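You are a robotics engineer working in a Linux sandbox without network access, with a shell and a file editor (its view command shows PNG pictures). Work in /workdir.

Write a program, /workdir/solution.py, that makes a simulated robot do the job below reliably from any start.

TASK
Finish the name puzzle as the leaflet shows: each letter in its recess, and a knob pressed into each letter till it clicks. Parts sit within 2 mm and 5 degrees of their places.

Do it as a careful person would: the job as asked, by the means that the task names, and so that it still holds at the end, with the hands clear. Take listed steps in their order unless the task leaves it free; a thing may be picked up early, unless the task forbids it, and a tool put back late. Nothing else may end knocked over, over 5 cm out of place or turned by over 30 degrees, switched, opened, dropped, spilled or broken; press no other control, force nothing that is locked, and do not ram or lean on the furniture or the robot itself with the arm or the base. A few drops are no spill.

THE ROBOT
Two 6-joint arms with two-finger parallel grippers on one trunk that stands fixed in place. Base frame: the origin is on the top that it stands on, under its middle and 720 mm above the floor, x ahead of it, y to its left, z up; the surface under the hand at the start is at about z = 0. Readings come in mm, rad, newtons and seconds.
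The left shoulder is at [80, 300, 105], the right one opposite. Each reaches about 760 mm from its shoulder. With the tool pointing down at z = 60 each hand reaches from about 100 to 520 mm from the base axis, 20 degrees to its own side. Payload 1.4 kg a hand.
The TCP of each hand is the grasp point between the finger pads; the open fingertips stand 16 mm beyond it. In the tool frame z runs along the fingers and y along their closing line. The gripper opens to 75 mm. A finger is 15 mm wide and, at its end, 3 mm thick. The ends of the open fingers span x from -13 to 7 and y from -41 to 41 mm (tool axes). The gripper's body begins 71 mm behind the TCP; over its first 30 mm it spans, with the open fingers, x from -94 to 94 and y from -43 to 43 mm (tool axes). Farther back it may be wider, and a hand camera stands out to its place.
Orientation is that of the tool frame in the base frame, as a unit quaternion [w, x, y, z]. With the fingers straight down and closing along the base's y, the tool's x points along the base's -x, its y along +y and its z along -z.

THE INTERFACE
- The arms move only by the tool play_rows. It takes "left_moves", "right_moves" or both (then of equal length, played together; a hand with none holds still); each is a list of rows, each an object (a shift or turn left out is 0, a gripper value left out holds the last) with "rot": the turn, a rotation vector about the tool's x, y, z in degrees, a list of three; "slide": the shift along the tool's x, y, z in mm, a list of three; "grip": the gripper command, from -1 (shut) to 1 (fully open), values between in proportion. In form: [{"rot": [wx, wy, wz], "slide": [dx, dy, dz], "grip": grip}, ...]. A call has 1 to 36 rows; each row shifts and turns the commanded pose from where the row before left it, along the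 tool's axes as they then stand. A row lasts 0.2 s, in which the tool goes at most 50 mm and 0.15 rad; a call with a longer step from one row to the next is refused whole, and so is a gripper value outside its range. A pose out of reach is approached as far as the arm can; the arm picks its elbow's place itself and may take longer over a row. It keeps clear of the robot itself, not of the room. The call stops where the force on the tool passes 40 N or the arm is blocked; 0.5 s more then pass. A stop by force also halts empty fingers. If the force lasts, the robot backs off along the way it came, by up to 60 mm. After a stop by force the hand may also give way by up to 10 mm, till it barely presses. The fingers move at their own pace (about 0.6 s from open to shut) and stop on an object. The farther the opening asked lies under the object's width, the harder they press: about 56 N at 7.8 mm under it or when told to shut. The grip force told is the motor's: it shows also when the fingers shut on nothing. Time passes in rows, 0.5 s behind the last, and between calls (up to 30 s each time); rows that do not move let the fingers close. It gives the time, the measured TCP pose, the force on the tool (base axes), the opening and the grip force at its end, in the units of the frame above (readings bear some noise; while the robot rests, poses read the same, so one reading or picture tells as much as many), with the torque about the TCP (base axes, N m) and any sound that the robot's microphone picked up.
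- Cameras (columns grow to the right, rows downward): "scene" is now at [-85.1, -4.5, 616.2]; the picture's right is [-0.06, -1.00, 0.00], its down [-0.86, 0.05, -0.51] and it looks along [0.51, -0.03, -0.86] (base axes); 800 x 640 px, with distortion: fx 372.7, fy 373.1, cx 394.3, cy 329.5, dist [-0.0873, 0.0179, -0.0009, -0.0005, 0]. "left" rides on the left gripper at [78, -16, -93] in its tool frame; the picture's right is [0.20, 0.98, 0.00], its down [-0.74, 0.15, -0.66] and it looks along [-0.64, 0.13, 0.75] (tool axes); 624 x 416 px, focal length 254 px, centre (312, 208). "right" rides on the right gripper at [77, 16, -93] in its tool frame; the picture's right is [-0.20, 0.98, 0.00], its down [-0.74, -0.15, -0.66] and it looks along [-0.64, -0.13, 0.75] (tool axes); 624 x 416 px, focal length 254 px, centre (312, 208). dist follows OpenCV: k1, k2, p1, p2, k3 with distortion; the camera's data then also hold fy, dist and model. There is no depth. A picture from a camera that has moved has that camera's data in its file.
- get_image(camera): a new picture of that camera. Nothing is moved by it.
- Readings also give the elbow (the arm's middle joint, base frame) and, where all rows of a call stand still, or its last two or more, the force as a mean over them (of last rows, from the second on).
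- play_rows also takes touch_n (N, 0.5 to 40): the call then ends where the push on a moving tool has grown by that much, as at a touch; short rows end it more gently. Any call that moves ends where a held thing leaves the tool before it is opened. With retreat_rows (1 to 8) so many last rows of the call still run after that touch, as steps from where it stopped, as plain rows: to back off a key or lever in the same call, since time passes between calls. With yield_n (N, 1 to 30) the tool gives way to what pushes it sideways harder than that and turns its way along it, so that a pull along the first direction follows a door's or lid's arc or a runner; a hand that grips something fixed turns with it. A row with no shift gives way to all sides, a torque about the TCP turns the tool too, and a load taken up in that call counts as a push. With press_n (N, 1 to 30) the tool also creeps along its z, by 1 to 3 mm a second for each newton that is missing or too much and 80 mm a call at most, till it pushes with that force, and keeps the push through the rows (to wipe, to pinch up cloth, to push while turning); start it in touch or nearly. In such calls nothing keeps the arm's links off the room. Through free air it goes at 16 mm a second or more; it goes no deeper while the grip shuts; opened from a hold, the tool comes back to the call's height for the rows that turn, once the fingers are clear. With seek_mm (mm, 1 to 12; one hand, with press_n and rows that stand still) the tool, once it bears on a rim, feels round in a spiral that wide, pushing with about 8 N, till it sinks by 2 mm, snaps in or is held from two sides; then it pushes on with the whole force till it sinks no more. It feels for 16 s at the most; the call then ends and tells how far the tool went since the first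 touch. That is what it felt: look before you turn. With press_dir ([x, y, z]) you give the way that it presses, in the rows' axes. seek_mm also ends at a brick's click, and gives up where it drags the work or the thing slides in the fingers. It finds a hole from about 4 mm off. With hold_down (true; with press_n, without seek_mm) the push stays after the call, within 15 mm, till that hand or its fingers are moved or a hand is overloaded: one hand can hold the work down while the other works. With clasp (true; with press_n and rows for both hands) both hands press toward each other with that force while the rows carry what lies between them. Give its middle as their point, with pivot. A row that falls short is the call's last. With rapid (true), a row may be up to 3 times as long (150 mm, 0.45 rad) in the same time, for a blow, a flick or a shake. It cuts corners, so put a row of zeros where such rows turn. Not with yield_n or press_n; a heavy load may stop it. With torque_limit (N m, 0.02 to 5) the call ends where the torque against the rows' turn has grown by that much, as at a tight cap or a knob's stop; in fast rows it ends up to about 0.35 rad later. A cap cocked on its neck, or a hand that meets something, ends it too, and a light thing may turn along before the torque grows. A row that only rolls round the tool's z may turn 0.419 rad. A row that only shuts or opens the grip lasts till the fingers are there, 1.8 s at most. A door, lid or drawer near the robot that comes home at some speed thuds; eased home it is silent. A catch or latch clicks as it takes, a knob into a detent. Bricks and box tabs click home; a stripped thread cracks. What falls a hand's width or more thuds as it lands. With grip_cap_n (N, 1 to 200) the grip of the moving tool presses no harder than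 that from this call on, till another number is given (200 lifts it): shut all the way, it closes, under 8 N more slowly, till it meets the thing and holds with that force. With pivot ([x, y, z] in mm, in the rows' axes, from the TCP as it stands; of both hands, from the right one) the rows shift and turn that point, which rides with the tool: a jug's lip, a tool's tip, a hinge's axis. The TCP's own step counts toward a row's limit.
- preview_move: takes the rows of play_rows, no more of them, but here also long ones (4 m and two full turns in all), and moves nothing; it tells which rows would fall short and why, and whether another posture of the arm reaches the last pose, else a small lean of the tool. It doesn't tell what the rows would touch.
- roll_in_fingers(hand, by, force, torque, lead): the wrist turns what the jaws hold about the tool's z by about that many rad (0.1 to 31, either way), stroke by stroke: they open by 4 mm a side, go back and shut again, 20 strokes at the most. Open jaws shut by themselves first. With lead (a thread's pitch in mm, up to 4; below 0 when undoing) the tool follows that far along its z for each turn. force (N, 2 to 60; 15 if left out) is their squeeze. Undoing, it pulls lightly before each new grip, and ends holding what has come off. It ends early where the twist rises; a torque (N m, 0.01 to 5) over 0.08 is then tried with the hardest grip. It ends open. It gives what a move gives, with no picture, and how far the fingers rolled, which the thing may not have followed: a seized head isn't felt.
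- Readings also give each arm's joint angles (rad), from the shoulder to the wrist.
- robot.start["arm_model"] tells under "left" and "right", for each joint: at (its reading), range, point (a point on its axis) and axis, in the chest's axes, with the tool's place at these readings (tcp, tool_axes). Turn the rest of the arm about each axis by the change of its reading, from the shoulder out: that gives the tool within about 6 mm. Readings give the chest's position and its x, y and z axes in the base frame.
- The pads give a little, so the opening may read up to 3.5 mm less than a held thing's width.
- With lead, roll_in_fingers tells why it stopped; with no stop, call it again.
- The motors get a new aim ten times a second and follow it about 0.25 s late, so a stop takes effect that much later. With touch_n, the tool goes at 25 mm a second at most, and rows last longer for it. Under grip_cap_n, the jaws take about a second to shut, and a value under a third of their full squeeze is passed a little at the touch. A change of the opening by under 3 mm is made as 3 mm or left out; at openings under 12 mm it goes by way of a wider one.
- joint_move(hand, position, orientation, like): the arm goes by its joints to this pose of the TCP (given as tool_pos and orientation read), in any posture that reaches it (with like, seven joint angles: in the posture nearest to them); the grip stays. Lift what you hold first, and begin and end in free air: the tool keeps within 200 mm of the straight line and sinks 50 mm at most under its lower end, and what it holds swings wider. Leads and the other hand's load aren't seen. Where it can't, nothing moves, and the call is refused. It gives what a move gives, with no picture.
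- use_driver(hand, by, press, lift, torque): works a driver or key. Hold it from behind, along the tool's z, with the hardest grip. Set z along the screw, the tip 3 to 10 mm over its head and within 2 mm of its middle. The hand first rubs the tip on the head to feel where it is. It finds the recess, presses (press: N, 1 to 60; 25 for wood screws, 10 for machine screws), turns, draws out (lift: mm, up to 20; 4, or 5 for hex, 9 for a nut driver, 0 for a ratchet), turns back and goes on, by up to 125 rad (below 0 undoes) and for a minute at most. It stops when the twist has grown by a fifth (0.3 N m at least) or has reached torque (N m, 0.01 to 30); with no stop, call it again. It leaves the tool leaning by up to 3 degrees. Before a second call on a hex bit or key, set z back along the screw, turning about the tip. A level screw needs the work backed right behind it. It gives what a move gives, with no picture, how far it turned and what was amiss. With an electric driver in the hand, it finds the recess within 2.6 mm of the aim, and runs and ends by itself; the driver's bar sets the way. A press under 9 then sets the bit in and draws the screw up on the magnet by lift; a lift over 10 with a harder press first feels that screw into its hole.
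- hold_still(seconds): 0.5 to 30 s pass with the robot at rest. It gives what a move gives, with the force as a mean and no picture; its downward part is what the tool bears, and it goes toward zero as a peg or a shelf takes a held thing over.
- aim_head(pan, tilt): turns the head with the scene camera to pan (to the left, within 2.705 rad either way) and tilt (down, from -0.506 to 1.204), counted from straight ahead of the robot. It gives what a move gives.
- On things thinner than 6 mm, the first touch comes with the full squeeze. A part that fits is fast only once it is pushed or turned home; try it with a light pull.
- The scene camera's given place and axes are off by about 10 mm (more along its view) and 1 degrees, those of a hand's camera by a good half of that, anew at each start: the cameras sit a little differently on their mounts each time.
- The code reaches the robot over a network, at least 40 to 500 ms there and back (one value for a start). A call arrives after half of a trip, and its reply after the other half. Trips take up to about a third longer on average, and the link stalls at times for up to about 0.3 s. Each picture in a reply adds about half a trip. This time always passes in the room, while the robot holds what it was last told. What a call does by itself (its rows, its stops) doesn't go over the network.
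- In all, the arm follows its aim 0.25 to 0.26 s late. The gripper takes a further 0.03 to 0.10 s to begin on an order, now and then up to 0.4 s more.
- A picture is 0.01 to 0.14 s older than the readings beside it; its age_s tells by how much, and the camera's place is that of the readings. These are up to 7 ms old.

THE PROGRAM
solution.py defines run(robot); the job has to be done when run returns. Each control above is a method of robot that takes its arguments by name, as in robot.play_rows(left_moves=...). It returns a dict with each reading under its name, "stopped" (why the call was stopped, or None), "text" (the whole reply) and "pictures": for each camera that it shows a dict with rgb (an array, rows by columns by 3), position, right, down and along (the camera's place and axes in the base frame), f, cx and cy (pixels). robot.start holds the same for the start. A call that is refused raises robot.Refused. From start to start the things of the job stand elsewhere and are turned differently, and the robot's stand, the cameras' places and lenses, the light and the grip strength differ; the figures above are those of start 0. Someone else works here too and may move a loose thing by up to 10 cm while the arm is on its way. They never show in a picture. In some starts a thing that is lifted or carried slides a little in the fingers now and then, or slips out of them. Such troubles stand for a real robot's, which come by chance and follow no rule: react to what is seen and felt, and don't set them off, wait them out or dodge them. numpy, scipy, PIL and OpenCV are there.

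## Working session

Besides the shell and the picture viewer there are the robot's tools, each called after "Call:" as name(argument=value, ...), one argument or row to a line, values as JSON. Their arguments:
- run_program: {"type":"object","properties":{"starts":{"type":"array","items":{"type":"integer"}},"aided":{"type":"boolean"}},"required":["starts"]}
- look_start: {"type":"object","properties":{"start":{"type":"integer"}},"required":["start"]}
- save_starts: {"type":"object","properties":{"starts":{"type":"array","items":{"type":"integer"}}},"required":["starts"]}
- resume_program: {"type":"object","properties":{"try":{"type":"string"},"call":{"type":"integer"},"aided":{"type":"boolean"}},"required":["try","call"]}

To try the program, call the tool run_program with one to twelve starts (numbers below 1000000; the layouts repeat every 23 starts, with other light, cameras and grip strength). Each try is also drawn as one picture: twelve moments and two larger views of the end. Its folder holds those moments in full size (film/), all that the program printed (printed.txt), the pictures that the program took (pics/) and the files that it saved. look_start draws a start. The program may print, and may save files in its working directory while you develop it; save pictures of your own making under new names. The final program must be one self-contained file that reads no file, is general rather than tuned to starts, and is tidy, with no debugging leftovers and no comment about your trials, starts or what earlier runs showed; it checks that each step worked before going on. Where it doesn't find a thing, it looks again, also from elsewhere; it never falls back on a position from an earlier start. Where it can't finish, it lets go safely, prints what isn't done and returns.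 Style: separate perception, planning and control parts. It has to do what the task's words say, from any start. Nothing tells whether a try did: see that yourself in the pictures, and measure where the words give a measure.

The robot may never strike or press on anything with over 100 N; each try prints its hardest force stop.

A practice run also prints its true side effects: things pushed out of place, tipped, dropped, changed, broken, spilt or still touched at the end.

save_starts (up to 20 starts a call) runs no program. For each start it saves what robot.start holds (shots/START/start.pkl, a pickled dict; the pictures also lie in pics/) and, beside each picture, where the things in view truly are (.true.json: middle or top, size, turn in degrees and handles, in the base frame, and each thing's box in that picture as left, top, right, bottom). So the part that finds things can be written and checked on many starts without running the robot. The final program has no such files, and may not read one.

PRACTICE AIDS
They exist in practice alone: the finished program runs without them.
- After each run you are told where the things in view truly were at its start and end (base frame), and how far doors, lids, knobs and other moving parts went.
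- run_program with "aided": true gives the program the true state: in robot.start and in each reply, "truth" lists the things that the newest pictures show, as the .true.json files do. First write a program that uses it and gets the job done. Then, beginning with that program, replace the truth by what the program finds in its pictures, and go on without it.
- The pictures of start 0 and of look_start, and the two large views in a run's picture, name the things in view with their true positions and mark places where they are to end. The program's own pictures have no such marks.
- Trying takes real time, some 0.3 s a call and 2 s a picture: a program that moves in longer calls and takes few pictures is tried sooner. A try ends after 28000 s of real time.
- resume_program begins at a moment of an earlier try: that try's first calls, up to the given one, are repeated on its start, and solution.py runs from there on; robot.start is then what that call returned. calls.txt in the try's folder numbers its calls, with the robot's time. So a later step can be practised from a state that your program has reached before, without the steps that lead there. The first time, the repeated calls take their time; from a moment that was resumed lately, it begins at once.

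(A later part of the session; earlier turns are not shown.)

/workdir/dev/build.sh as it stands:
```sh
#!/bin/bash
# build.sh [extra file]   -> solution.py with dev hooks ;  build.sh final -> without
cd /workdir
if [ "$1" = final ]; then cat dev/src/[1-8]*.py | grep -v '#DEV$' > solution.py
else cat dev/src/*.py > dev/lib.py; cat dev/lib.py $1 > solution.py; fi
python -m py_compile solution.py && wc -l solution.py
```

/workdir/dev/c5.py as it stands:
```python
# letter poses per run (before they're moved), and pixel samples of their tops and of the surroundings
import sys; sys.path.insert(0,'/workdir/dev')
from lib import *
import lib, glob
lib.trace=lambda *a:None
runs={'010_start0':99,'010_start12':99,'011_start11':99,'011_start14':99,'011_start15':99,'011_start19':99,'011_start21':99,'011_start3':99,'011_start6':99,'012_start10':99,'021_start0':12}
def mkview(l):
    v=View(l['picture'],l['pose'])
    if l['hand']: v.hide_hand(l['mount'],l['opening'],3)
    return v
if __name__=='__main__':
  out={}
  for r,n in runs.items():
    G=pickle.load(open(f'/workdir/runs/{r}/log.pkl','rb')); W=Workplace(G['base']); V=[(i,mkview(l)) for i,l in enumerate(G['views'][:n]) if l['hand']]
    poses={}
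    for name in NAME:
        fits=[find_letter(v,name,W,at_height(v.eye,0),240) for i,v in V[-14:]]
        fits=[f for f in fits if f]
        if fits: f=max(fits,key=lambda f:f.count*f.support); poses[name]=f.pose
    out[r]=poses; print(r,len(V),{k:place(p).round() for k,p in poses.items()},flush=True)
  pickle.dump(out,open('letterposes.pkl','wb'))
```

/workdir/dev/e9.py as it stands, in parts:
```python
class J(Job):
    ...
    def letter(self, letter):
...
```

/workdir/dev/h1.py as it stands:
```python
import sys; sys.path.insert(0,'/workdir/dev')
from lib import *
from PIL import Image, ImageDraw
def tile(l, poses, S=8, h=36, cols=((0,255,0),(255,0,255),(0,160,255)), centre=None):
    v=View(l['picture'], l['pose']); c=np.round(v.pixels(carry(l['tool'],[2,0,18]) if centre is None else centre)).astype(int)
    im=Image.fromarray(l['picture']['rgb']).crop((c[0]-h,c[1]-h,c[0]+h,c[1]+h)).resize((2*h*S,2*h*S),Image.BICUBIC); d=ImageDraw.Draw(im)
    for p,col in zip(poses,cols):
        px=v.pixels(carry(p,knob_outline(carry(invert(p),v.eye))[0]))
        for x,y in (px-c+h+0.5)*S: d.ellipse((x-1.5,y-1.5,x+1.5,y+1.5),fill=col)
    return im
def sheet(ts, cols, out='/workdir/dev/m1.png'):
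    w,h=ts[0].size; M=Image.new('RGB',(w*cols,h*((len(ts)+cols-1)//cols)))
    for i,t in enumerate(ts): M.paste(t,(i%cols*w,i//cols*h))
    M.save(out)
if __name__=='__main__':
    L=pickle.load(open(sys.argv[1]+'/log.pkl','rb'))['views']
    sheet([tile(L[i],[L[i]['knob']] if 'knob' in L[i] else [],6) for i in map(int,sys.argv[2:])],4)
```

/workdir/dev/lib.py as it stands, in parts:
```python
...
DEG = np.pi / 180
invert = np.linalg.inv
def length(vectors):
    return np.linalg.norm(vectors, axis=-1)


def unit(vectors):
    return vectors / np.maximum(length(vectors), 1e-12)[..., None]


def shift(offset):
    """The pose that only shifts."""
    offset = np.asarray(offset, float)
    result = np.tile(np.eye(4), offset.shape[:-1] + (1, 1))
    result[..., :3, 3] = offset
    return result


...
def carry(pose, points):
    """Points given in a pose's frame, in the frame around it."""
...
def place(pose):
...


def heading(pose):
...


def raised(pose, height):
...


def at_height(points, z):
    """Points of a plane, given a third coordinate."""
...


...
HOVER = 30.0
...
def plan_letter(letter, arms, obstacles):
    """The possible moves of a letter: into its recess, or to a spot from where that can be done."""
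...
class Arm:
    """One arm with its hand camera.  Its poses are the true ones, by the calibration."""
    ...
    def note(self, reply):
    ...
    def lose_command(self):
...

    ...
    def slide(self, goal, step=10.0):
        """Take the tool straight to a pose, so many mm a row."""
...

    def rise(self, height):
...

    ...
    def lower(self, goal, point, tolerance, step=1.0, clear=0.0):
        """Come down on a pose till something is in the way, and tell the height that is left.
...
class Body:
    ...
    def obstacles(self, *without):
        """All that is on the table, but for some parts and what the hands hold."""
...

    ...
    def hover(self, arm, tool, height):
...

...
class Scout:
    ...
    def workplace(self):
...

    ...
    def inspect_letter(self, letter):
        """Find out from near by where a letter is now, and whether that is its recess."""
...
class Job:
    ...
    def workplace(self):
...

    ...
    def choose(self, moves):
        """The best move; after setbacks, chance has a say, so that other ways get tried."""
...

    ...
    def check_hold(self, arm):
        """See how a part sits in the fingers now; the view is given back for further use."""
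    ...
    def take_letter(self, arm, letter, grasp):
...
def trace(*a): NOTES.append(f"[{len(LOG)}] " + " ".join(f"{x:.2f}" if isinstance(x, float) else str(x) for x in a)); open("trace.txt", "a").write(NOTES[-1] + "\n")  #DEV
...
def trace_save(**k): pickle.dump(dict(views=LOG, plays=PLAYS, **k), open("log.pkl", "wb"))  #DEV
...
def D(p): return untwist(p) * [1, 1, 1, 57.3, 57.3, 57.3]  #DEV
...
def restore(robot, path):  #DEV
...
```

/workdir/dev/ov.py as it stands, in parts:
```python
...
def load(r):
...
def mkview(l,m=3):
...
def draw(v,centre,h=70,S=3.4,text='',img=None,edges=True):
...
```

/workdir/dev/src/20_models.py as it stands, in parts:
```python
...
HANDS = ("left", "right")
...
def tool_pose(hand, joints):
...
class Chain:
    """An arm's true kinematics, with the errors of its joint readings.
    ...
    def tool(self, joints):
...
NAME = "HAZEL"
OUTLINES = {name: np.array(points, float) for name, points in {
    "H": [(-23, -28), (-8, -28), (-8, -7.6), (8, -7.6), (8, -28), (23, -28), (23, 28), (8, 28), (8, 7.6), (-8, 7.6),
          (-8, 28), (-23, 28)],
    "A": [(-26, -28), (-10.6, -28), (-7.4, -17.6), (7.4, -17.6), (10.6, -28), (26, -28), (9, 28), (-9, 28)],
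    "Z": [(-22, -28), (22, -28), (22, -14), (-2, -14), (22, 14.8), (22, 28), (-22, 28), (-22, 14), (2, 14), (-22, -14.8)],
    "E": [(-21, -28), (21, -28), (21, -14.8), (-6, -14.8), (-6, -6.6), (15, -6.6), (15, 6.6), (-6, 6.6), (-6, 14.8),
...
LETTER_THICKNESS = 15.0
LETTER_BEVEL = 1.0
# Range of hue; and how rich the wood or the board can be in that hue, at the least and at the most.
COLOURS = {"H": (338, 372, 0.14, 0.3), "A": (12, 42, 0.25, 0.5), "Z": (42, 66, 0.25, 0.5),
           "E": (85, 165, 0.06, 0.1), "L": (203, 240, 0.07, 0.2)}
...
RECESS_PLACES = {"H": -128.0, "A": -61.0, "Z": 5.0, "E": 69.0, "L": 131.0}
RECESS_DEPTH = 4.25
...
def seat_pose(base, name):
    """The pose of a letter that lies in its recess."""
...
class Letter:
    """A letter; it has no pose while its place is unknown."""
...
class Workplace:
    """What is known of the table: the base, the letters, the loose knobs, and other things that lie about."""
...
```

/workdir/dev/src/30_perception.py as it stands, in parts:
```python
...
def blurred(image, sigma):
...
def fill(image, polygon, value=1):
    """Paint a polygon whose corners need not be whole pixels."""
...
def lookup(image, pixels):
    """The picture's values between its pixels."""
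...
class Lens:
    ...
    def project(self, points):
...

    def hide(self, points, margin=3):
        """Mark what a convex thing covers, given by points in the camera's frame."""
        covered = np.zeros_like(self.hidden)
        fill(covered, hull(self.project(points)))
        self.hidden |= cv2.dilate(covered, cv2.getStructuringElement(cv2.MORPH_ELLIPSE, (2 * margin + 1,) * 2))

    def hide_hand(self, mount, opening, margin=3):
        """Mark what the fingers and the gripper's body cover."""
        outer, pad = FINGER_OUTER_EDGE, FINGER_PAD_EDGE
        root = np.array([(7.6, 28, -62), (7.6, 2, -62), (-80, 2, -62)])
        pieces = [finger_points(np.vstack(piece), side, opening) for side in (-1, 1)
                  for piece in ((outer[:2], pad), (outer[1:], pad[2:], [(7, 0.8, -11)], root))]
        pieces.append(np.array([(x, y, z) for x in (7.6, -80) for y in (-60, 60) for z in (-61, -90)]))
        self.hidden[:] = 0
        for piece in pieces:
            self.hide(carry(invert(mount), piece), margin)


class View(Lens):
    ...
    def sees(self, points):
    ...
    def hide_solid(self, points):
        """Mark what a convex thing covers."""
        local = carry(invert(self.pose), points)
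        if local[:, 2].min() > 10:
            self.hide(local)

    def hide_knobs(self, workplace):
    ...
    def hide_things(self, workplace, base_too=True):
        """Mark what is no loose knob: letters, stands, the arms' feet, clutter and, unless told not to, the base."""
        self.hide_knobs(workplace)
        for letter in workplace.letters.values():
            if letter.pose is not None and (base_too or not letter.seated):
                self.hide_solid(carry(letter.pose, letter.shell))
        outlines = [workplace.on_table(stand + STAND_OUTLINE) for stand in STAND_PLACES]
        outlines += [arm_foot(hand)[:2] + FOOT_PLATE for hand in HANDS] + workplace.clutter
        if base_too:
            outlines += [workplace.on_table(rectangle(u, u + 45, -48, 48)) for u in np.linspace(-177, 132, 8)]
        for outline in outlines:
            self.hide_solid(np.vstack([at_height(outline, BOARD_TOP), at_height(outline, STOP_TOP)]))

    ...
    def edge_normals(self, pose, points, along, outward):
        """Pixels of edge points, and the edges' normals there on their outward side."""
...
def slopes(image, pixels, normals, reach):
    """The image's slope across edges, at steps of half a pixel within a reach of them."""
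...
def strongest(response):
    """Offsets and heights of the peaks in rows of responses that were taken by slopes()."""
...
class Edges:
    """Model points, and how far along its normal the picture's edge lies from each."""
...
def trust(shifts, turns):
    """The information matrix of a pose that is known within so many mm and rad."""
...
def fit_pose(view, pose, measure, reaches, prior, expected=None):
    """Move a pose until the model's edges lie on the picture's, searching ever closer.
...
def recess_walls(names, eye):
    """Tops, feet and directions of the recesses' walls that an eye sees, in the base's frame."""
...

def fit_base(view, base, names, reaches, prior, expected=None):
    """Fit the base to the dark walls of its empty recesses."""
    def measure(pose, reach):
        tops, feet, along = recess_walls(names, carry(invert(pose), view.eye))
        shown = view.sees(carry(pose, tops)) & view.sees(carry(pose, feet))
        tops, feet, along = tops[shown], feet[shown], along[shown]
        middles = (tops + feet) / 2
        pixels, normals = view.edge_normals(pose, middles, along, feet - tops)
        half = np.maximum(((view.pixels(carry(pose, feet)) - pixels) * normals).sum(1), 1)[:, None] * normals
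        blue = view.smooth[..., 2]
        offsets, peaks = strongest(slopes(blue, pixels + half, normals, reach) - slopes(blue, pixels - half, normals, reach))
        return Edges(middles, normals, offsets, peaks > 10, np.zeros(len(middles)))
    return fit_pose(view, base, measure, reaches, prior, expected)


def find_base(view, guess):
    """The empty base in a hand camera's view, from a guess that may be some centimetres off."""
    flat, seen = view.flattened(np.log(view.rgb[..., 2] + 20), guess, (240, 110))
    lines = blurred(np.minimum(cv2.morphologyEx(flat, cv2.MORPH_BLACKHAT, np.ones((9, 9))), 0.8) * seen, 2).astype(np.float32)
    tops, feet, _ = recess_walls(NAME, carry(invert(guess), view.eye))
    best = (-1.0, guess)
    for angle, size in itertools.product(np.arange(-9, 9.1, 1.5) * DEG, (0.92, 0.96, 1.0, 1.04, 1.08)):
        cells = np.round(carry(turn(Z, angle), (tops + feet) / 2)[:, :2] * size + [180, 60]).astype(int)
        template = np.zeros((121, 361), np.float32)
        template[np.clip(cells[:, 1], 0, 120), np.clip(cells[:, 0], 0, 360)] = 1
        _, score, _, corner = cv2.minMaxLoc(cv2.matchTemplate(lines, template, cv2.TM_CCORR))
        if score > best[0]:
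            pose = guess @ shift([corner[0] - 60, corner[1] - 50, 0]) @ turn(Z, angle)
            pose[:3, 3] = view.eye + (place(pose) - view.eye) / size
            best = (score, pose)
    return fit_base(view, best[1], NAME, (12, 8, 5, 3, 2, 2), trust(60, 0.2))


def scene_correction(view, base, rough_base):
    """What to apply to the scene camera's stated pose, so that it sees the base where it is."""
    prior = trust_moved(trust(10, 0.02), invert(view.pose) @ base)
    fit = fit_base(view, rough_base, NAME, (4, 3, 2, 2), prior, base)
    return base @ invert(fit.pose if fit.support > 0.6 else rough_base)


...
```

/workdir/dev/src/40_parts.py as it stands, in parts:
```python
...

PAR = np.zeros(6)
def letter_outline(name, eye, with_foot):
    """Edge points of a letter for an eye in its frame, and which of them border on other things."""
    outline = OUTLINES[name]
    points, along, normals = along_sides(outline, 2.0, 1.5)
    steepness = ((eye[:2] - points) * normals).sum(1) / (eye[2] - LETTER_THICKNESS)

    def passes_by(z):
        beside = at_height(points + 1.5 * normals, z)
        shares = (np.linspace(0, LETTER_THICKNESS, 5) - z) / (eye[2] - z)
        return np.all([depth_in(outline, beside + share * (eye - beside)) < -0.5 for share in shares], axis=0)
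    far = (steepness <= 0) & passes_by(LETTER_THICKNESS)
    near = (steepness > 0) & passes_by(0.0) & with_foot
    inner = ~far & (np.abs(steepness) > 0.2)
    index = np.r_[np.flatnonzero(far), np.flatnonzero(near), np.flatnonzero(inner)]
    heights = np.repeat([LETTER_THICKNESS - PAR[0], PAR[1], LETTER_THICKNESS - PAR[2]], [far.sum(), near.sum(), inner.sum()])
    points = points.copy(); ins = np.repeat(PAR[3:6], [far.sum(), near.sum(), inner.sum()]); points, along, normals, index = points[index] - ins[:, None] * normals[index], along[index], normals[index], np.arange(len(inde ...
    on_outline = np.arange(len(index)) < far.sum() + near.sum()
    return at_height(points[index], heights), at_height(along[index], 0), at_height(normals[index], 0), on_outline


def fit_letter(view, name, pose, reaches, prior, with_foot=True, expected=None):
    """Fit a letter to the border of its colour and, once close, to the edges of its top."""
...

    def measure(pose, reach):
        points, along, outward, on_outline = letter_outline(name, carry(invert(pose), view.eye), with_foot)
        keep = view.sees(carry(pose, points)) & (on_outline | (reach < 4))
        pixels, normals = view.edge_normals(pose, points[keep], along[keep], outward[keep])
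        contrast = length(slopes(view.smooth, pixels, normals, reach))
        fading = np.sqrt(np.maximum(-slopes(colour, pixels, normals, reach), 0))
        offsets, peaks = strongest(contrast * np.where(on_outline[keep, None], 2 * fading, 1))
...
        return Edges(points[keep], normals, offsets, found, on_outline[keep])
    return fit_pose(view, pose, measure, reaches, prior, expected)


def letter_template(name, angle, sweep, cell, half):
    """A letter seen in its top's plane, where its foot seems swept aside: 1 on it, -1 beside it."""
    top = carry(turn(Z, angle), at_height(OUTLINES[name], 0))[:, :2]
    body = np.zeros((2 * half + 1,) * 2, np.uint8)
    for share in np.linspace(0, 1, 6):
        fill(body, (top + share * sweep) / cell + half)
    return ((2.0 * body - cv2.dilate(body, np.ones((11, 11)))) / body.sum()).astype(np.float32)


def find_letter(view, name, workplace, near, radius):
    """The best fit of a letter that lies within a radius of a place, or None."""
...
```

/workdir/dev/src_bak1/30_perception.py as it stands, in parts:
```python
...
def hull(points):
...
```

```bash
cd /workdir/dev; python - <<'E'
p='src/40_parts.py'; s=open(p).read()
a=s.index("    heights = np.repeat([LETTER_THICKNESS - PAR[0]"); b=s.index("    on_outline = np.arange")
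s=s[:a]+"    heights = np.repeat([LETTER_THICKNESS - LETTER_BEVEL, LETTER_BEVEL, LETTER_THICKNESS - LETTER_BEVEL],\n                        [far.sum(), near.sum(), inner.sum()])\n"+s[b:]
s=s.replace("PAR = np.zeros(6)\n","")
open(p,'w').write(s)
p='src/20_models.py'; s=open(p).read().replace("LETTER_BEVEL = 1.0","LETTER_BEVEL = 0.9"); open(p,'w').write(s)
E
./build.sh; cat > c10.py <<'E'
# detection of letters in all views: hits, misses, false ones
from ov import *
from c5 import runs
P=pickle.load(open('letterposes.pkl','rb')); R=dict(runs); R['021_start0']=57
part=int(sys.argv[1]); ts=[]; hit=miss=false=0; sup=[]
for r,n in list(R.items())[part::2]:
    G=load(r); W=Workplace(G['base'])
    for i,l in enumerate(G['views'][:n]):
        if not l['hand'] or (i<len(G['views'][:n])-13 and r!='021_start0'): continue
        v=mkview(l)
        for name,pose in P[r].items():
            if r=='021_start0' and i>11 and name!='L': continue
            pts=carry(pose,Letter(name).shell); vis=v.sees(pts).mean()*(carry(invert(v.pose),pts)[:,2].min()>20); d=length((v.eye-place(pose))[:2])
            f=find_letter(v,name,W,at_height(v.eye,0),270)
            ok=f and length(place(f.pose)-place(pose))<16
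            if ok:
                da=(heading(f.pose)-heading(pose)+np.pi/2*(1 if name in 'HZ' else 2))%(np.pi*(1 if name in 'HZ' else 2))-np.pi/2*(1 if name in 'HZ' else 2)
                hit+=1; sup.append(f.support)
                if abs(da)>0.12: print('turned',r,i,name,da/DEG,f.support,f.count)
            elif f: false+=1; print('false',r,i,name,place(f.pose),place(pose),round(f.support,2),f.count); ts.append(draw(v,place(f.pose),50,2.4,f'false {r} {i} {name}',edges=False))
            elif vis>0.9 and d<230: miss+=1; print('miss',r,i,name,round(d)); ts.append(draw(v,place(pose),50,2.4,f'miss {r} {i} {name}',edges=False))
print(hit,miss,false,np.percentile(sup,[5,25,50]))
pickle.dump(ts,open(f'ts{part}.pkl','wb'))
E
(python c10.py 0 & python c10.py 1; wait); python -c "
from ov import *
sheet(pickle.load(open('ts0.pkl','rb'))+pickle.load(open('ts1.pkl','rb')),6)"
```

```text
2410 solution.py
false 010_start12 16 A [ 177.92 -138.66   -3.15] [ 166.67 -122.29    2.35] 0.56 63
false 010_start12 18 A [ 176.15 -139.7    -0.1 ] [ 166.67 -122.29    2.35] 0.73 67
false 011_start14 14 E [ 222.67 -250.63    8.9 ] [ 213.18 -263.96   10.63] 0.9 85
false 011_start14 15 H [ 302.19 -187.98    8.34] [ 302.12 -169.9     9.47] 0.95 58
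false 011_start19 14 Z [138.28 110.52  -0.85] [123.88 118.03   4.39] 0.99 74
miss 011_start19 23 H 142
false 011_start3 23 A [ 213.32 -276.96   -7.92] [ 204.23 -268.73    5.19] 0.61 72
miss 012_start10 13 H 80
false 012_start10 13 A [ 171.31 -148.      9.99] [ 156.84 -120.29    2.69] 1.0 100
miss 012_start10 14 H 160
false 012_start10 15 H [ 306.72 -259.18    8.39] [305.3  183.16  16.2 ] 0.9 117
false 012_start10 16 H [ 307.27 -255.51    6.83] [305.3  183.16  16.2 ] 0.94 149
miss 012_start10 18 H 147
miss 012_start10 24 A 111
73 5 9 [0.75 0.85 0.92]
false 011_start11 13 L [394.98 186.9    5.14] [340.51 220.58   6.35] 0.96 104
false 011_start11 16 Z [256.3  207.16  -5.19] [224.87 166.49   4.23] 0.75 104
false 011_start11 17 Z [253.69 216.87  10.2 ] [224.87 166.49   4.23] 0.88 145
false 011_start11 25 Z [260.62 219.1    6.47] [224.87 166.49   4.23] 0.98 52
false 011_start21 15 A [158.49   7.5    8.49] [143.87  -6.25   2.58] 0.96 112
false 011_start21 16 A [157.82   7.24   5.82] [143.87  -6.25   2.58] 1.0 56
false 011_start21 24 A [153.22  10.8    6.02] [143.87  -6.25   2.58] 0.98 94
false 011_start6 14 H [ 159.87 -103.13    9.29] [ 152.4  -122.35    7.56] 0.95 139
107 0 8 [0.8  0.93 0.98]
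```

View /workdir/dev/m1.png

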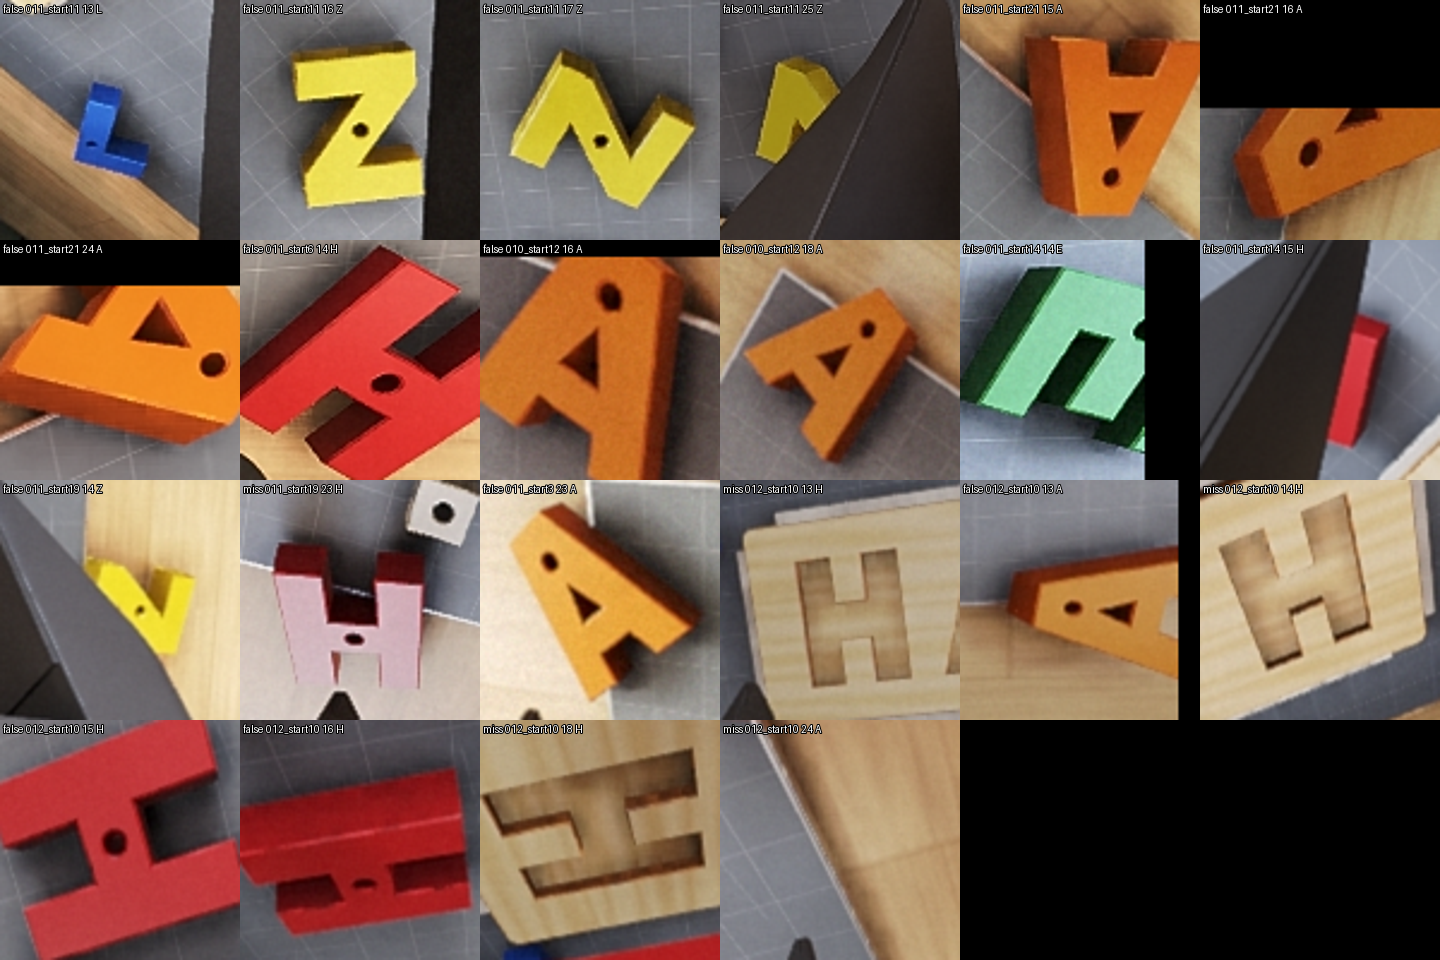

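```bash
cd /workdir/dev; python - <<'E'
p='src/20_models.py'; s=open(p).read()
s=s.replace('"H": (338, 372, 0.14, 0.3)','"H": (332, 369, 0.07, 0.2)')
open(p,'w').write(s)

p='src/30_perception.py'; s=open(p).read()
s=s.replace('''    def hide(self, points, margin=3):
        """Mark what a convex thing covers, given by points in the camera's frame."""
        covered = np.zeros_like(self.hidden)
        fill(covered, hull(self.project(points)))
''','''    def hide(self, outlines, margin=3):
        """Mark what lies within some outlines in the picture, or near them."""
        covered = np.zeros_like(self.hidden)
        for outline in outlines:
            fill(covered, outline)
''')
s=s.replace('''        for piece in pieces:
            self.hide(carry(invert(mount), piece), margin)
''','''        self.hide([hull(self.project(carry(invert(mount), piece))) for piece in pieces], margin)
''')
s=s.replace('''            self.hide(local)
''','''            self.hide([hull(self.project(local))])

    def hide_letter(self, letter):
        layers = np.array([carry(letter.pose, at_height(OUTLINES[letter.name], z)) for z in np.linspace(0, LETTER_THICKNESS, 8)])
        if carry(invert(self.pose), layers)[..., 2].min() > 10:
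            self.hide(self.pixels(layers))
''')
s=s.replace('''                self.hide_solid(carry(letter.pose, letter.shell))
''','''                self.hide_letter(letter)
''')
a=s.index("def fit_base(view"); b=s.index("def find_base(view")
s=s[:a]+'''def recess_edges(view, names, base, reach):
    """Look for the dark walls of empty recesses."""
    tops, feet, along = recess_walls(names, carry(invert(base), view.eye))
    shown = view.sees(carry(base, tops)) & view.sees(carry(base, feet))
    tops, feet, along = tops[shown], feet[shown], along[shown]
    middles = (tops + feet) / 2
    pixels, normals = view.edge_normals(base, middles, along, feet - tops)
    half = np.maximum(((view.pixels(carry(base, feet)) - pixels) * normals).sum(1), 1)[:, None] * normals
    blue = view.smooth[..., 2]
    offsets, peaks = strongest(slopes(blue, pixels + half, normals, reach) - slopes(blue, pixels - half, normals, reach))
    return Edges(middles, normals, offsets, peaks > 10, np.zeros(len(middles)))


def fit_empty_base(view, base, reaches, prior, expected=None):
    return fit_pose(view, base, lambda pose, reach: recess_edges(view, NAME, pose, reach), reaches, prior, expected)


'''+s[b:]
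s=s.replace("fit_base(view, best[1], NAME, ","fit_empty_base(view, best[1], ").replace("fit_base(view, rough_base, NAME, ","fit_empty_base(view, rough_base, ")
open(p,'w').write(s)

p='src/40_parts.py'; s=open(p).read()
a=s.index("def fit_letter(view"); b=s.index("def letter_template")
s=s[:a]+'''def letter_edges(view, colour, name, pose, reach, with_foot):
    """Look for the border of a letter's colour and, once close, for the edges of its top."""
    points, along, outward, on_outline = letter_outline(name, carry(invert(pose), view.eye), with_foot)
    keep = view.sees(carry(pose, points)) & (on_outline | (reach < 4))
    pixels, normals = view.edge_normals(pose, points[keep], along[keep], outward[keep])
    contrast = length(slopes(view.smooth, pixels, normals, reach))
    fading = np.sqrt(np.maximum(-slopes(colour, pixels, normals, reach), 0))
    offsets, peaks = strongest(contrast * np.where(on_outline[keep, None], 2 * fading, 1))
    found = (peaks > 4) & (lookup(colour, pixels + (offsets[:, None] - 2.5) * normals) > 0.15)
    return Edges(points[keep], normals, offsets, found, on_outline[keep])


def fit_letter(view, name, pose, reaches, prior, with_foot=True):
    colour = blurred(view.colour(name, 14), 0.8)
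    return fit_pose(view, pose, lambda pose, reach: letter_edges(view, colour, name, pose, reach, with_foot), reaches, prior)


def find_seat(view, name, workplace, is_empty):
    """A letter's pose in its recess as a view has it, by the recesses and the seated letters nearest to it."""
    near = [letter for letter in workplace.letters.values() if abs(RECESS_PLACES[letter.name] - RECESS_PLACES[name]) < 140]
    empty = [letter.name for letter in near if not letter.seated and (is_empty or letter.name != name)]
    colours = {letter.name: blurred(view.colour(letter.name, 14), 0.8) for letter in near if letter.seated and letter.name != name}
    to_base = invert(seat_pose(np.eye(4), name))

    def measure(seat, reach):
        sets = [(to_base, recess_edges(view, empty, seat @ to_base, reach))] if empty else []
        for other, colour in colours.items():
            frame = seat_pose(to_base, other)
            sets.append((frame, letter_edges(view, colour, other, seat @ frame, reach, False)))
        return Edges(*map(np.concatenate, zip(*((carry(frame, edges.points), edges.normals, edges.offsets, edges.found, edges.on_outline)
                                                for frame, edges in sets))))
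    seat = seat_pose(workplace.base, name)
    fit = fit_pose(view, seat, measure, (6, 4, 3, 2, 2), trust((1.2, 1.2, 0.5), 0.002))
    trace("      seat", fit.support, fit.count, D(invert(seat) @ fit.pose))  #DEV
    return fit.pose if fit.support > 0.45 and fit.count >= 12 else seat


'''+s[b:]
open(p,'w').write(s)
E
./build.sh; cat > c11.py <<'E'
from ov import *
lib.trace=lambda *a:print(*a)
G=load('021'); ts=[]
cases=[(14,'H',0,1),(15,'H',0,1),(16,'H',0,1),(17,'H',0,0),(21,'A',1,1),(22,'A',1,1),(23,'A',1,0),(27,'Z',2,1),(32,'Z',2,1),(33,'Z',2,1),(34,'Z',2,0),(38,'E',3,1),(39,'E',3,1),(40,'E',3,0),(63,'L',4,1),(64,'L',4,1),(65,'L',4,0),(66,'L',4,0),(69,'L',4,1),(70,'L',4,1),(71,'L',4,0),(72,'L',4,0),(73,'L',4,0)]
for i,name,k,held in cases:
    l=G['views'][i]; v=mkview(l); W=Workplace(G['base'])
    for n in NAME[:k]: W.letters[n].seated=True; W.letters[n].pose=seat_pose(W.base,n)
    print(i,name,'held' if held else '')
    if held:
        f=fit_letter(v,name,l['letter'][1],(3,2,2),trust(1.5,0.02)); v.hide_letter(Letter(name,f.pose))
    seat=find_seat(v,name,W,held)
    if i in (33,39,63,64,65,70): ts.append(draw(v,place(seat)+[0,30,0],130,1.8,text=str(i)))
    if not held: f=fit_letter(v,name,seat,(6,4,3,2,2),trust(3,0.05),False)
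    c=at_height(OUTLINES[name],15); m=carry(invert(seat)@f.pose,c)-c
    print('         letter',round(f.support,2),f.count,D(invert(seat)@f.pose),'maxz %.2f lat %.2f'%(m[:,2].max(),length(m[:,:2]).max()),'sight',unit(carry(invert(seat),v.eye)))
sheet(ts,3)
E
python c11.py
```

```text
2438 solution.py
14 H held
      seat 1.0 107 [ 0.49  0.47 -0.04 -0.02  0.08  0.  ]
         letter 0.81 100 [ 1.52 -1.58 41.08  0.17 -0.02  0.37] maxz 41.17 lat 2.45 sight [-0.13 -0.53  0.84]
15 H held
      seat 1.0 88 [ 0.73  1.59  0.05  0.    0.08 -0.  ]
         letter 0.83 108 [-1.   -1.93  9.4   0.92  0.64  0.44] maxz 10.11 lat 2.58 sight [-0.17 -0.63  0.76]
16 H held
      seat 1.0 89 [ 0.69  1.03 -0.04 -0.01  0.09 -0.01]
         letter 0.89 116 [-0.32 -1.14 12.2  -0.5   0.33 -0.03] maxz 12.57 lat 1.05 sight [-0.17 -0.6   0.78]
17 H 
      seat 1.0 90 [ 1.29  1.24  0.22  0.    0.05 -0.03]
         letter 0.96 97 [ 0.2  -0.56  0.7   0.52  1.01  0.33] maxz 1.36 lat 1.04 sight [-0.15 -0.55  0.82]
21 A held
      seat 0.8846153846153846 161 [-0.22 -0.18  0.12 -0.03  0.06  0.01]
         letter 0.65 50 [ 2.71  0.73 39.11 -0.53  0.74  0.24] maxz 39.70 lat 3.17 sight [-0.22 -0.52  0.82]
22 A held
      seat 0.8241758241758241 150 [ 0.14  0.78 -0.27 -0.03  0.12 -0.04]
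         letter 0.76 59 [-0.03 -0.95  9.78 -0.33  0.64 -0.64] maxz 10.23 lat 1.17 sight [-0.28 -0.6   0.75]
23 A 
      seat 0.875 140 [ 0.47  0.92 -0.09  0.01  0.05 -0.11]
         letter 0.95 84 [ 0.35 -0.33  0.31 -0.11 -0.03  0.05] maxz 0.37 lat 0.49 sight [-0.25 -0.56  0.79]
27 Z held
      seat 0.9145299145299145 107 [-0.98 -1.21 -0.02 -0.03  0.07 -0.07]
         letter 0.97 126 [  -0.01    0.99   39.5    -1.28   -0.37 -179.74] maxz 39.93 lat 72.17 sight [-0.43 -0.1   0.9 ]
32 Z held
      seat 0.9291666666666667 223 [ 0.33 -0.5  -0.18 -0.02 -0.01  0.2 ]
         letter 0.9 105 [   0.24    1.21   40.31   -1.06   -1.71 -179.41] maxz 41.10 lat 72.64 sight [ 0.43 -0.12  0.89]
33 Z held
      seat 0.9360902255639098 249 [-0.51 -0.21 -0.21 -0.02 -0.03  0.25]
         letter 0.93 109 [   1.57   -1.04   11.1     1.96   -1.95 -179.8 ] maxz 12.18 lat 72.54 sight [ 0.48 -0.16  0.86]
34 Z 
      seat 0.9405204460966543 253 [ 1.18  0.59 -0.17 -0.    0.03  0.09]
         letter 0.98 118 [ 0.76  0.02  0.73 -0.08  0.07  0.35] maxz 0.79 lat 0.96 sight [ 0.43 -0.13  0.89]
38 E held
      seat 0.9484536082474226 184 [ 0.36 -0.74 -0.43  0.   -0.08  0.18]
         letter 0.8 112 [-1.04  1.91 39.11  0.03  0.09 -0.4 ] maxz 39.16 lat 2.39 sight [ 0.32 -0.11  0.94]
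39 E held
      seat 0.9282051282051282 181 [ 0.09 -0.39 -0.58  0.03 -0.1   0.24]
         letter 0.8 112 [ 1.84 -0.66 11.13 -0.2  -1.52 -0.1 ] maxz 11.77 lat 1.62 sight [ 0.37 -0.14  0.92]
40 E 
      seat 0.9628099173553719 233 [ 1.1   0.07 -0.6  -0.03  0.03  0.05]
         letter 0.82 99 [ 0.71 -0.9   1.75 -0.76 -1.46  0.5 ] maxz 2.65 lat 1.06 sight [ 0.33 -0.11  0.94]
63 L held
      seat 0.8950617283950617 145 [ 1.31  0.49 -0.36  0.   -0.02 -0.12]
         letter 0.83 74 [ 1.99  0.53 38.54 -0.21 -0.98 -0.82] maxz 38.98 lat 2.31 sight [ 0.43 -0.18  0.89]
64 L held
      seat 0.8984771573604061 177 [ 0.14 -0.41 -0.21  0.02 -0.   -0.08]
         letter 0.88 78 [ 0.36  0.16 10.    0.2  -1.72 -0.07] maxz 10.55 lat 0.17 sight [ 0.49 -0.21  0.85]
65 L 
      seat 0.8645833333333334 166 [ 1.56  0.55 -0.03  0.02  0.03 -0.08]
         letter 0.88 76 [ 2.58  1.06  3.97  0.34 -2.99 -2.49] maxz 4.90 lat 3.56 sight [ 0.43 -0.18  0.88]
66 L 
      seat 0.9470588235294117 161 [ 0.62 -0.6  -0.43  0.01 -0.11  0.  ]
         letter 0.96 50 [ 2.95  1.83  3.4   0.7   0.1  -1.76] maxz 3.78 lat 4.45 sight [ 0.09 -0.3   0.95]
69 L held
      seat 0.8333333333333334 230 [-0.23  0.18 -0.14  0.05 -0.08 -0.06]
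         letter 0.69 48 [ 1.54 -0.57 37.75  0.42  0.01 -0.38] maxz 37.95 lat 1.85 sight [-0.07 -0.6   0.8 ]
70 L held
      seat 0.7984496124031008 206 [-0.07  0.86 -0.76  0.1  -0.03 -0.13]
         letter 0.77 54 [ 0.2  -3.38 10.6   0.28  0.13 -0.18] maxz 10.78 lat 3.53 sight [-0.08 -0.69  0.72]
71 L 
      seat 0.83203125 213 [ 1.03  1.33 -0.72  0.03  0.01 -0.15]
         letter 0.93 84 [ 0.11 -2.85  1.69 -5.58  0.65 -1.22] maxz 4.55 lat 1.77 sight [-0.07 -0.62  0.78]
72 L 
      seat 0.9296482412060302 185 [ 0.58 -1.2  -0.24  0.03 -0.12  0.02]
         letter 0.9 47 [ 0.61 -2.75  2.43 -4.39  0.25 -1.51] maxz 4.60 lat 2.14 sight [ 0.05 -0.15  0.99]
73 L 
      seat 0.7543859649122807 129 [ 0.73 -1.03 -0.52  0.02 -0.13  0.08]
         letter 0.96 50 [-0.77 -2.4   2.13 -0.28  0.41 -1.4 ] maxz 2.41 lat 3.12 sight [-0.08  0.08  0.99]
```

```bash
cd /workdir; python - <<'E'
import re
T=open('runs/021_start0/trace.txt').read().split('\n')
for k in (16,17,23,34,40,65,71):
    rows=[t for t in T if t.startswith(f'[{k}] ')]
    i=[j for j,t in enumerate(rows) if 'left' in t and 'move' not in t][0]
    lo=[t for t in rows[:i] if 'lower' in t]
    z=[float(re.findall(r'\[([^\]]*)\]',t)[1].split()[2]) for t in lo]
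    print(k,rows[i],'descent %.1f'%(z[-1]-z[0]),z)
E
cd dev; cat > c12.py <<'E'
from ov import *
G=load('021'); T=open('/workdir/runs/021_start0/trace.txt').read().split('\n')
n=[i for i,t in enumerate(T) if t.startswith('[65]    left')][0]
for p in G['plays']:
    if n-3<=p['note']<=n+3: print(p['note']-n,p['n'],place(p['tool']),p['f'],place(tool_pose(p['hand'],p['cmd']))-place(tool_pose(p['hand'],p['q'])))
ts=[]
for i in (64,65,70,71):
    l=G['views'][i]; ts.append(draw(mkview(l),place(seat_pose(G['base'],'L'))+[0,0,10],60,4,text=str(i),edges=False))
sheet(ts,2)
E
python c12.py
```

```text
16 [16]    left 11.38 descent -3.8 [-8.58, -8.8, -11.02, -11.91, -15.77, -15.85, -14.75, -13.89, -12.41, -12.22, -12.38]
17 [17]    left 0.03 descent 10.4 [-11.46, -11.26, -5.97, -4.92, -4.36, -4.35, -4.35, -4.04, -3.47, -3.68, -1.24, -1.15, -0.95, -0.93, -1.1, -0.99, -0.87, -1.1, -1.22, -0.92, -1.07, -1.42, -1.24, -1.34, -0.94, -1.03]
23 [23]    left -0.50 descent 8.9 [-9.42, -9.12, -8.48, -7.89, -6.83, -5.76, -5.43, -4.53, -4.44, -4.3, -4.12, -4.06, -3.84, -3.64, -0.5]
34 [34]    left -1.87 descent 10.2 [-9.38, -8.42, -7.51, -6.83, -5.21, -3.6, -2.89, -2.0, -1.7, -1.18, 0.87]
40 [40]    left -0.68 descent 9.0 [-9.29, -8.61, -8.31, -8.35, -7.94, -7.67, -6.46, -6.07, -5.42, -3.37, -3.2, -3.11, -2.62, -2.43, -2.43, -0.32]
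65 [65]    left 0.40 descent 7.3 [-8.73, -8.66, -8.77, -7.37, -6.36, -4.09, -3.51, -2.57, -2.07, -1.79, -1.78, -1.68, -1.78, -1.68, -1.68, -1.68, -1.59, -1.59, -1.49, -1.5, -1.49, -1.4]
71 [71]    left 2.18 descent 6.4 [-9.62, -9.9, -9.28, -8.71, -7.87, -7.1, -4.34, -4.34, -4.0, -3.61, -3.42, -3.31, -3.53, -3.56, -3.35, -3.46, -3.36, -3.17, -3.07, -3.39, -3.4, -3.11, -3.27, -3.11, -3.11, -3.12, -3.18]
-3 1 [ 306.03 -171.25   37.85] [0.6, 0.9, 7.3] [-1.99  1.18 -8.12]
-2 1 [ 305.93 -171.05   37.85] [1.0, 1.4, 8.2] [-2.06  1.09 -8.86]
-1 1 [ 305.84 -171.05   37.76] [2.0, 1.2, 10.1] [-2.05  1.05 -9.5 ]
1 4 [ 307.27 -172.31   67.48] [-0.2, 0.8, -1.5] [1.16 0.45 7.59]
```

View /workdir/dev/m1.png

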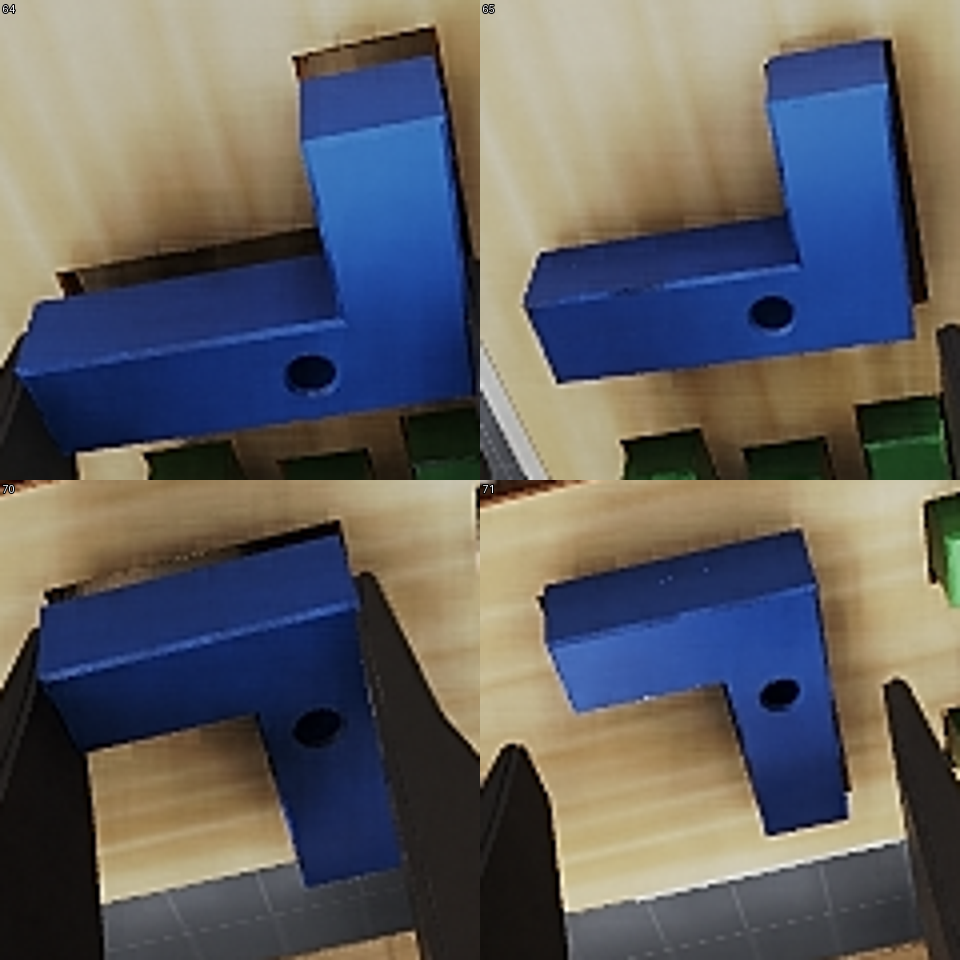

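```bash
cd /workdir/dev; cat > c13.py <<'E'
from ov import *
G=load('021')
for hand in HANDS:
    ch=Chain(hand); T=[];Dq=[];Q=[];P=[]
    for p in G['plays']:
        if p['hand']!=hand: continue
        q=p['q']; t0=tool_pose(hand,q); ts=tool_pose(hand,q+1e-5*np.eye(6))
        Jv=(place(ts)-place(t0))/1e-5; Jw=Rotation.from_matrix(ts[:,:3,:3]@t0[:3,:3].T).as_rotvec()/1e-5
        T.append(-(Jv@p['f']+1000*Jw@p['t'])); Dq.append(p['cmd']-q); Q.append(q); P.append((Jv,p['n'],place(t0)[2]))
    T,Dq=np.array(T),np.array(Dq); low=np.array([p[2]<80 for p in P])
    print(hand,len(T),low.sum())
    for j in range(6):
        A=np.c_[T[low,j],np.ones(low.sum())]; c=np.linalg.lstsq(A,Dq[low,j],rcond=None)[0]; print(j,'K %.0f off %.1f mrad'%(1/c[0],c[1]*1e3),'res %.1f of %.1f mrad'%(np.std(Dq[low,j]-A@c)*1e3,np.std(Dq[low,j])*1e3))
    E_=np.array([(T[i]/Arm.STIFFNESS-Dq[i])@P[i][0] for i in np.flatnonzero(low)]); print(E_.mean(0),E_.std(0),np.abs(E_).max(0))
E
python c13.py
cat > e11.py <<'E'

def run(robot):
    job = restore(robot, '/workdir/runs/021_start0/ck374.pkl')
    try:
        letter = job.workplace.letters['L']; job.scout.inspect_letter(letter)
        move = job.choose(plan_letter(letter, job.body.arms, job.body.obstacles(letter))); arm = move.arm
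        job.take_letter(arm, letter, move.grasp)
        job.body.hover(arm, move.goal @ invert(arm.held), HOVER + 10)
        def aim(tag):
            view = job.check_hold(arm); view.hide_hand(arm.camera_on_tool, arm.opening); view.hide_letter(letter)
            seat = find_seat(view, 'L', job.workplace, True)
            trace(tag, D(invert(seat) @ letter.pose), 'tool', place(arm.tool))
            return seat @ invert(arm.held)
        goal = aim('hover')
        for off in ((2.5, 0, 0), (0, -2.5, 0), (-2, 2, 0), (0, 0, 0), (0, 3, 0)):
            arm.slide(raised(goal, 14)); arm.lower(raised(goal, 8), place(arm.held), 1.0, 2.0)
            goal = aim('above'); g = shift(off) @ goal
            left = arm.lower(raised(g, -4), place(arm.held), 0.6, 1.0, RECESS_DEPTH + 4) - 4
            trace('LEFT', off, left); aim('contact')
            t0 = arm.reply['time_s']
            r = arm.robot.play_rows(**{arm.hand + '_moves': [{}] * 2}, press_n=10, seek_mm=4, press_dir=(-arm.tool[2, :3]).tolist())
            arm.note(r); trace('SEEK', r['time_s'] - t0, {k: v for k, v in r.items() if k not in ('text', 'pictures') and not k.startswith(('left', 'chest', 'head'))})
            aim('sought')
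            q = arm.readings; t0 = tool_pose(arm.hand, q); ts = tool_pose(arm.hand, q + 1e-5 * np.eye(6))
            Jv = (place(ts) - place(t0)) / 1e-5; Jw = Rotation.from_matrix(ts[:, :3, :3] @ t0[:3, :3].T).as_rotvec() / 1e-5
            arm.command = q - (Jv @ r[arm.hand + '_contact_force'] + 1000 * Jw @ r[arm.hand + '_wrist_torque']) / arm.STIFFNESS
            before = arm.tool; arm.rise(20); trace('rose', place(arm.tool) - place(before), D(invert(before) @ arm.tool)[3:])
            arm.lose_command()
    finally:
        trace_save(base=job.workplace.base)
E
./build.sh dev/e11.py
```

```text
left 258 230
0 K 194769 off 4.0 mrad res 4.3 of 4.5 mrad
1 K 117456 off -2.4 mrad res 10.6 of 12.4 mrad
2 K 105481 off 4.9 mrad res 8.7 of 11.7 mrad
3 K -1699617 off -6.6 mrad res 13.6 of 13.6 mrad
4 K 32601 off 1.4 mrad res 10.7 of 11.4 mrad
5 K 36623 off -5.5 mrad res 6.4 of 6.6 mrad
[-2.25 -0.18 -0.67] [5.69 7.13 3.64] [22.75 27.98 10.6 ]
right 489 463
0 K 233931 off 5.6 mrad res 4.2 of 4.3 mrad
1 K 99695 off -0.5 mrad res 10.5 of 14.4 mrad
2 K 101931 off -1.8 mrad res 9.1 of 12.9 mrad
3 K 4718664 off -4.6 mrad res 12.2 of 12.2 mrad
4 K 31294 off -1.1 mrad res 10.8 of 11.5 mrad
5 K 46813 off -5.4 mrad res 6.8 of 7.0 mrad
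[-0.63 -2.23 -1.  ] [6.67 7.23 3.73] [22.54 34.48 12.7 ]
2468 solution.py
```

Call:
resume_program(
  try="021_start0",
  call=374,
)

```text
start 0: the program crashed; ended at 857 s after 96 calls; force stops 0; side effects: np l is still touched; picture: runs/022_start0/film.png
truly, at the start (base frame, mm): puzzle letter middle [239.0, -318.0, 14.0], turned -107.0 degrees; puzzle letter middle [197.0, -224.0, 14.0], turned 6.0 degrees; puzzle letter middle [204.0, 209.0, 14.0], turned 36.0 degrees; puzzle letter middle [158.0, -395.0, 14.0], turned 92.0 degrees; puzzle letter middle [331.0, 252.0, 14.0], turned 111.0 degrees; puzzle knob middle [377.0, 301.0, 12.0], turned 41.0 degrees; puzzle knob middle [199.0, 86.0, 12.0], turned -168.0 degrees; puzzle knob middle [306.0, 399.0, 6.0], turned -95.0 degrees; puzzle knob middle [353.0, -477.0, 6.0], turned -57.0 degrees; puzzle knob middle [369.0, -272.0, 12.0], turned -109.0 degrees; name puzzle base middle [295.0, -50.0, 12.0], turned -90.0 degrees; project board middle [275.0, -50.0, 8.0], turned -90.0 degrees; yellow t-shirt middle [140.0, 540.0, 32.0], its own corners (two of the hem, then the upper outer ends) [[144.0, 461.0, 1.0], [141.0, 533.0, 1.0], [244.0, 579.0, 1.0], [65.0, 479.0, 1.0]], the middle of its top edge [165.0, 634.0, 2.0], 21% lying open; leaflet middle [502.0, 41.0, 273.0], turned -89.0 degrees; dish of teal paint middle [710.0, 340.0, 148.0], turned 90.0 degrees; round gift tag middle [715.0, -288.0, 154.0], turned 90.0 degrees
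truly, at the end (base frame, mm): puzzle letter middle [295.0, 77.0, 21.0], turned -90.0 degrees; puzzle letter middle [295.0, 10.0, 21.0], turned -90.0 degrees; puzzle letter middle [296.0, -56.0, 21.0], turned -90.0 degrees; puzzle letter middle [295.0, -120.0, 21.0], turned -90.0 degrees; puzzle letter middle [296.0, -183.0, 25.0], turned -91.0 degrees; puzzle knob middle [377.0, 301.0, 12.0], turned 41.0 degrees; puzzle knob middle [199.0, 86.0, 12.0], turned -168.0 degrees; puzzle knob middle [306.0, 399.0, 6.0], turned -95.0 degrees; puzzle knob middle [353.0, -477.0, 6.0], turned -57.0 degrees; puzzle knob middle [369.0, -272.0, 12.0], turned -109.0 degrees; name puzzle base middle [296.0, -51.0, 12.0], turned -90.0 degrees; project board middle [275.0, -50.0, 8.0], turned -90.0 degrees; yellow t-shirt middle [140.0, 540.0, 32.0], its own corners (two of the hem, then the upper outer ends) [[144.0, 461.0, 1.0], [141.0, 533.0, 1.0], [244.0, 579.0, 1.0], [65.0, 479.0, 1.0]], the middle of its top edge [165.0, 634.0, 2.0], 21% lying open; leaflet middle [502.0, 41.0, 273.0], turned -89.0 degrees
Traceback (most recent call last):
  File "solution.py", line 2465, in run
    before = arm.tool; arm.rise(20); trace('rose', place(arm.tool) - place(before), D(invert(before) @ arm.tool)[3:])
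                       ~~~~~~~~^^^^
  File "solution.py", line 1796, in rise
    self.slide(raised(self.tool, height))
    ~~~~~~~~~~^^^^^^^^^^^^^^^^^^^^^^^^^^^
  File "solution.py", line 1793, in slide
    self.move(np.clip(path, JOINT_LOW + 0.01, JOINT_HIGH - 0.01))
    ~~~~~~~~~^^^^^^^^^^^^^^^^^^^^^^^^^^^^^^^^^^^^^^^^^^^^^^^^^^^^
  File "solution.py", line 1772, in move
    self.send(commands + commands[-1:])
    ~~~~~~~~~^^^^^^^^^^^^^^^^^^^^^^^^^^
  File "solution.py", line 1726, in send
    self.play(rows[first:first + 36])
    ~~~~~~~~~^^^^^^^^^^^^^^^^^^^^^^^^
  File "solution.py", line 1714, in play
    raise Setback(f"a move was refused: {refusal}") from None
<run_path>.Setback: a move was refused: row 1 steps farther than a row can; nothing moved
```

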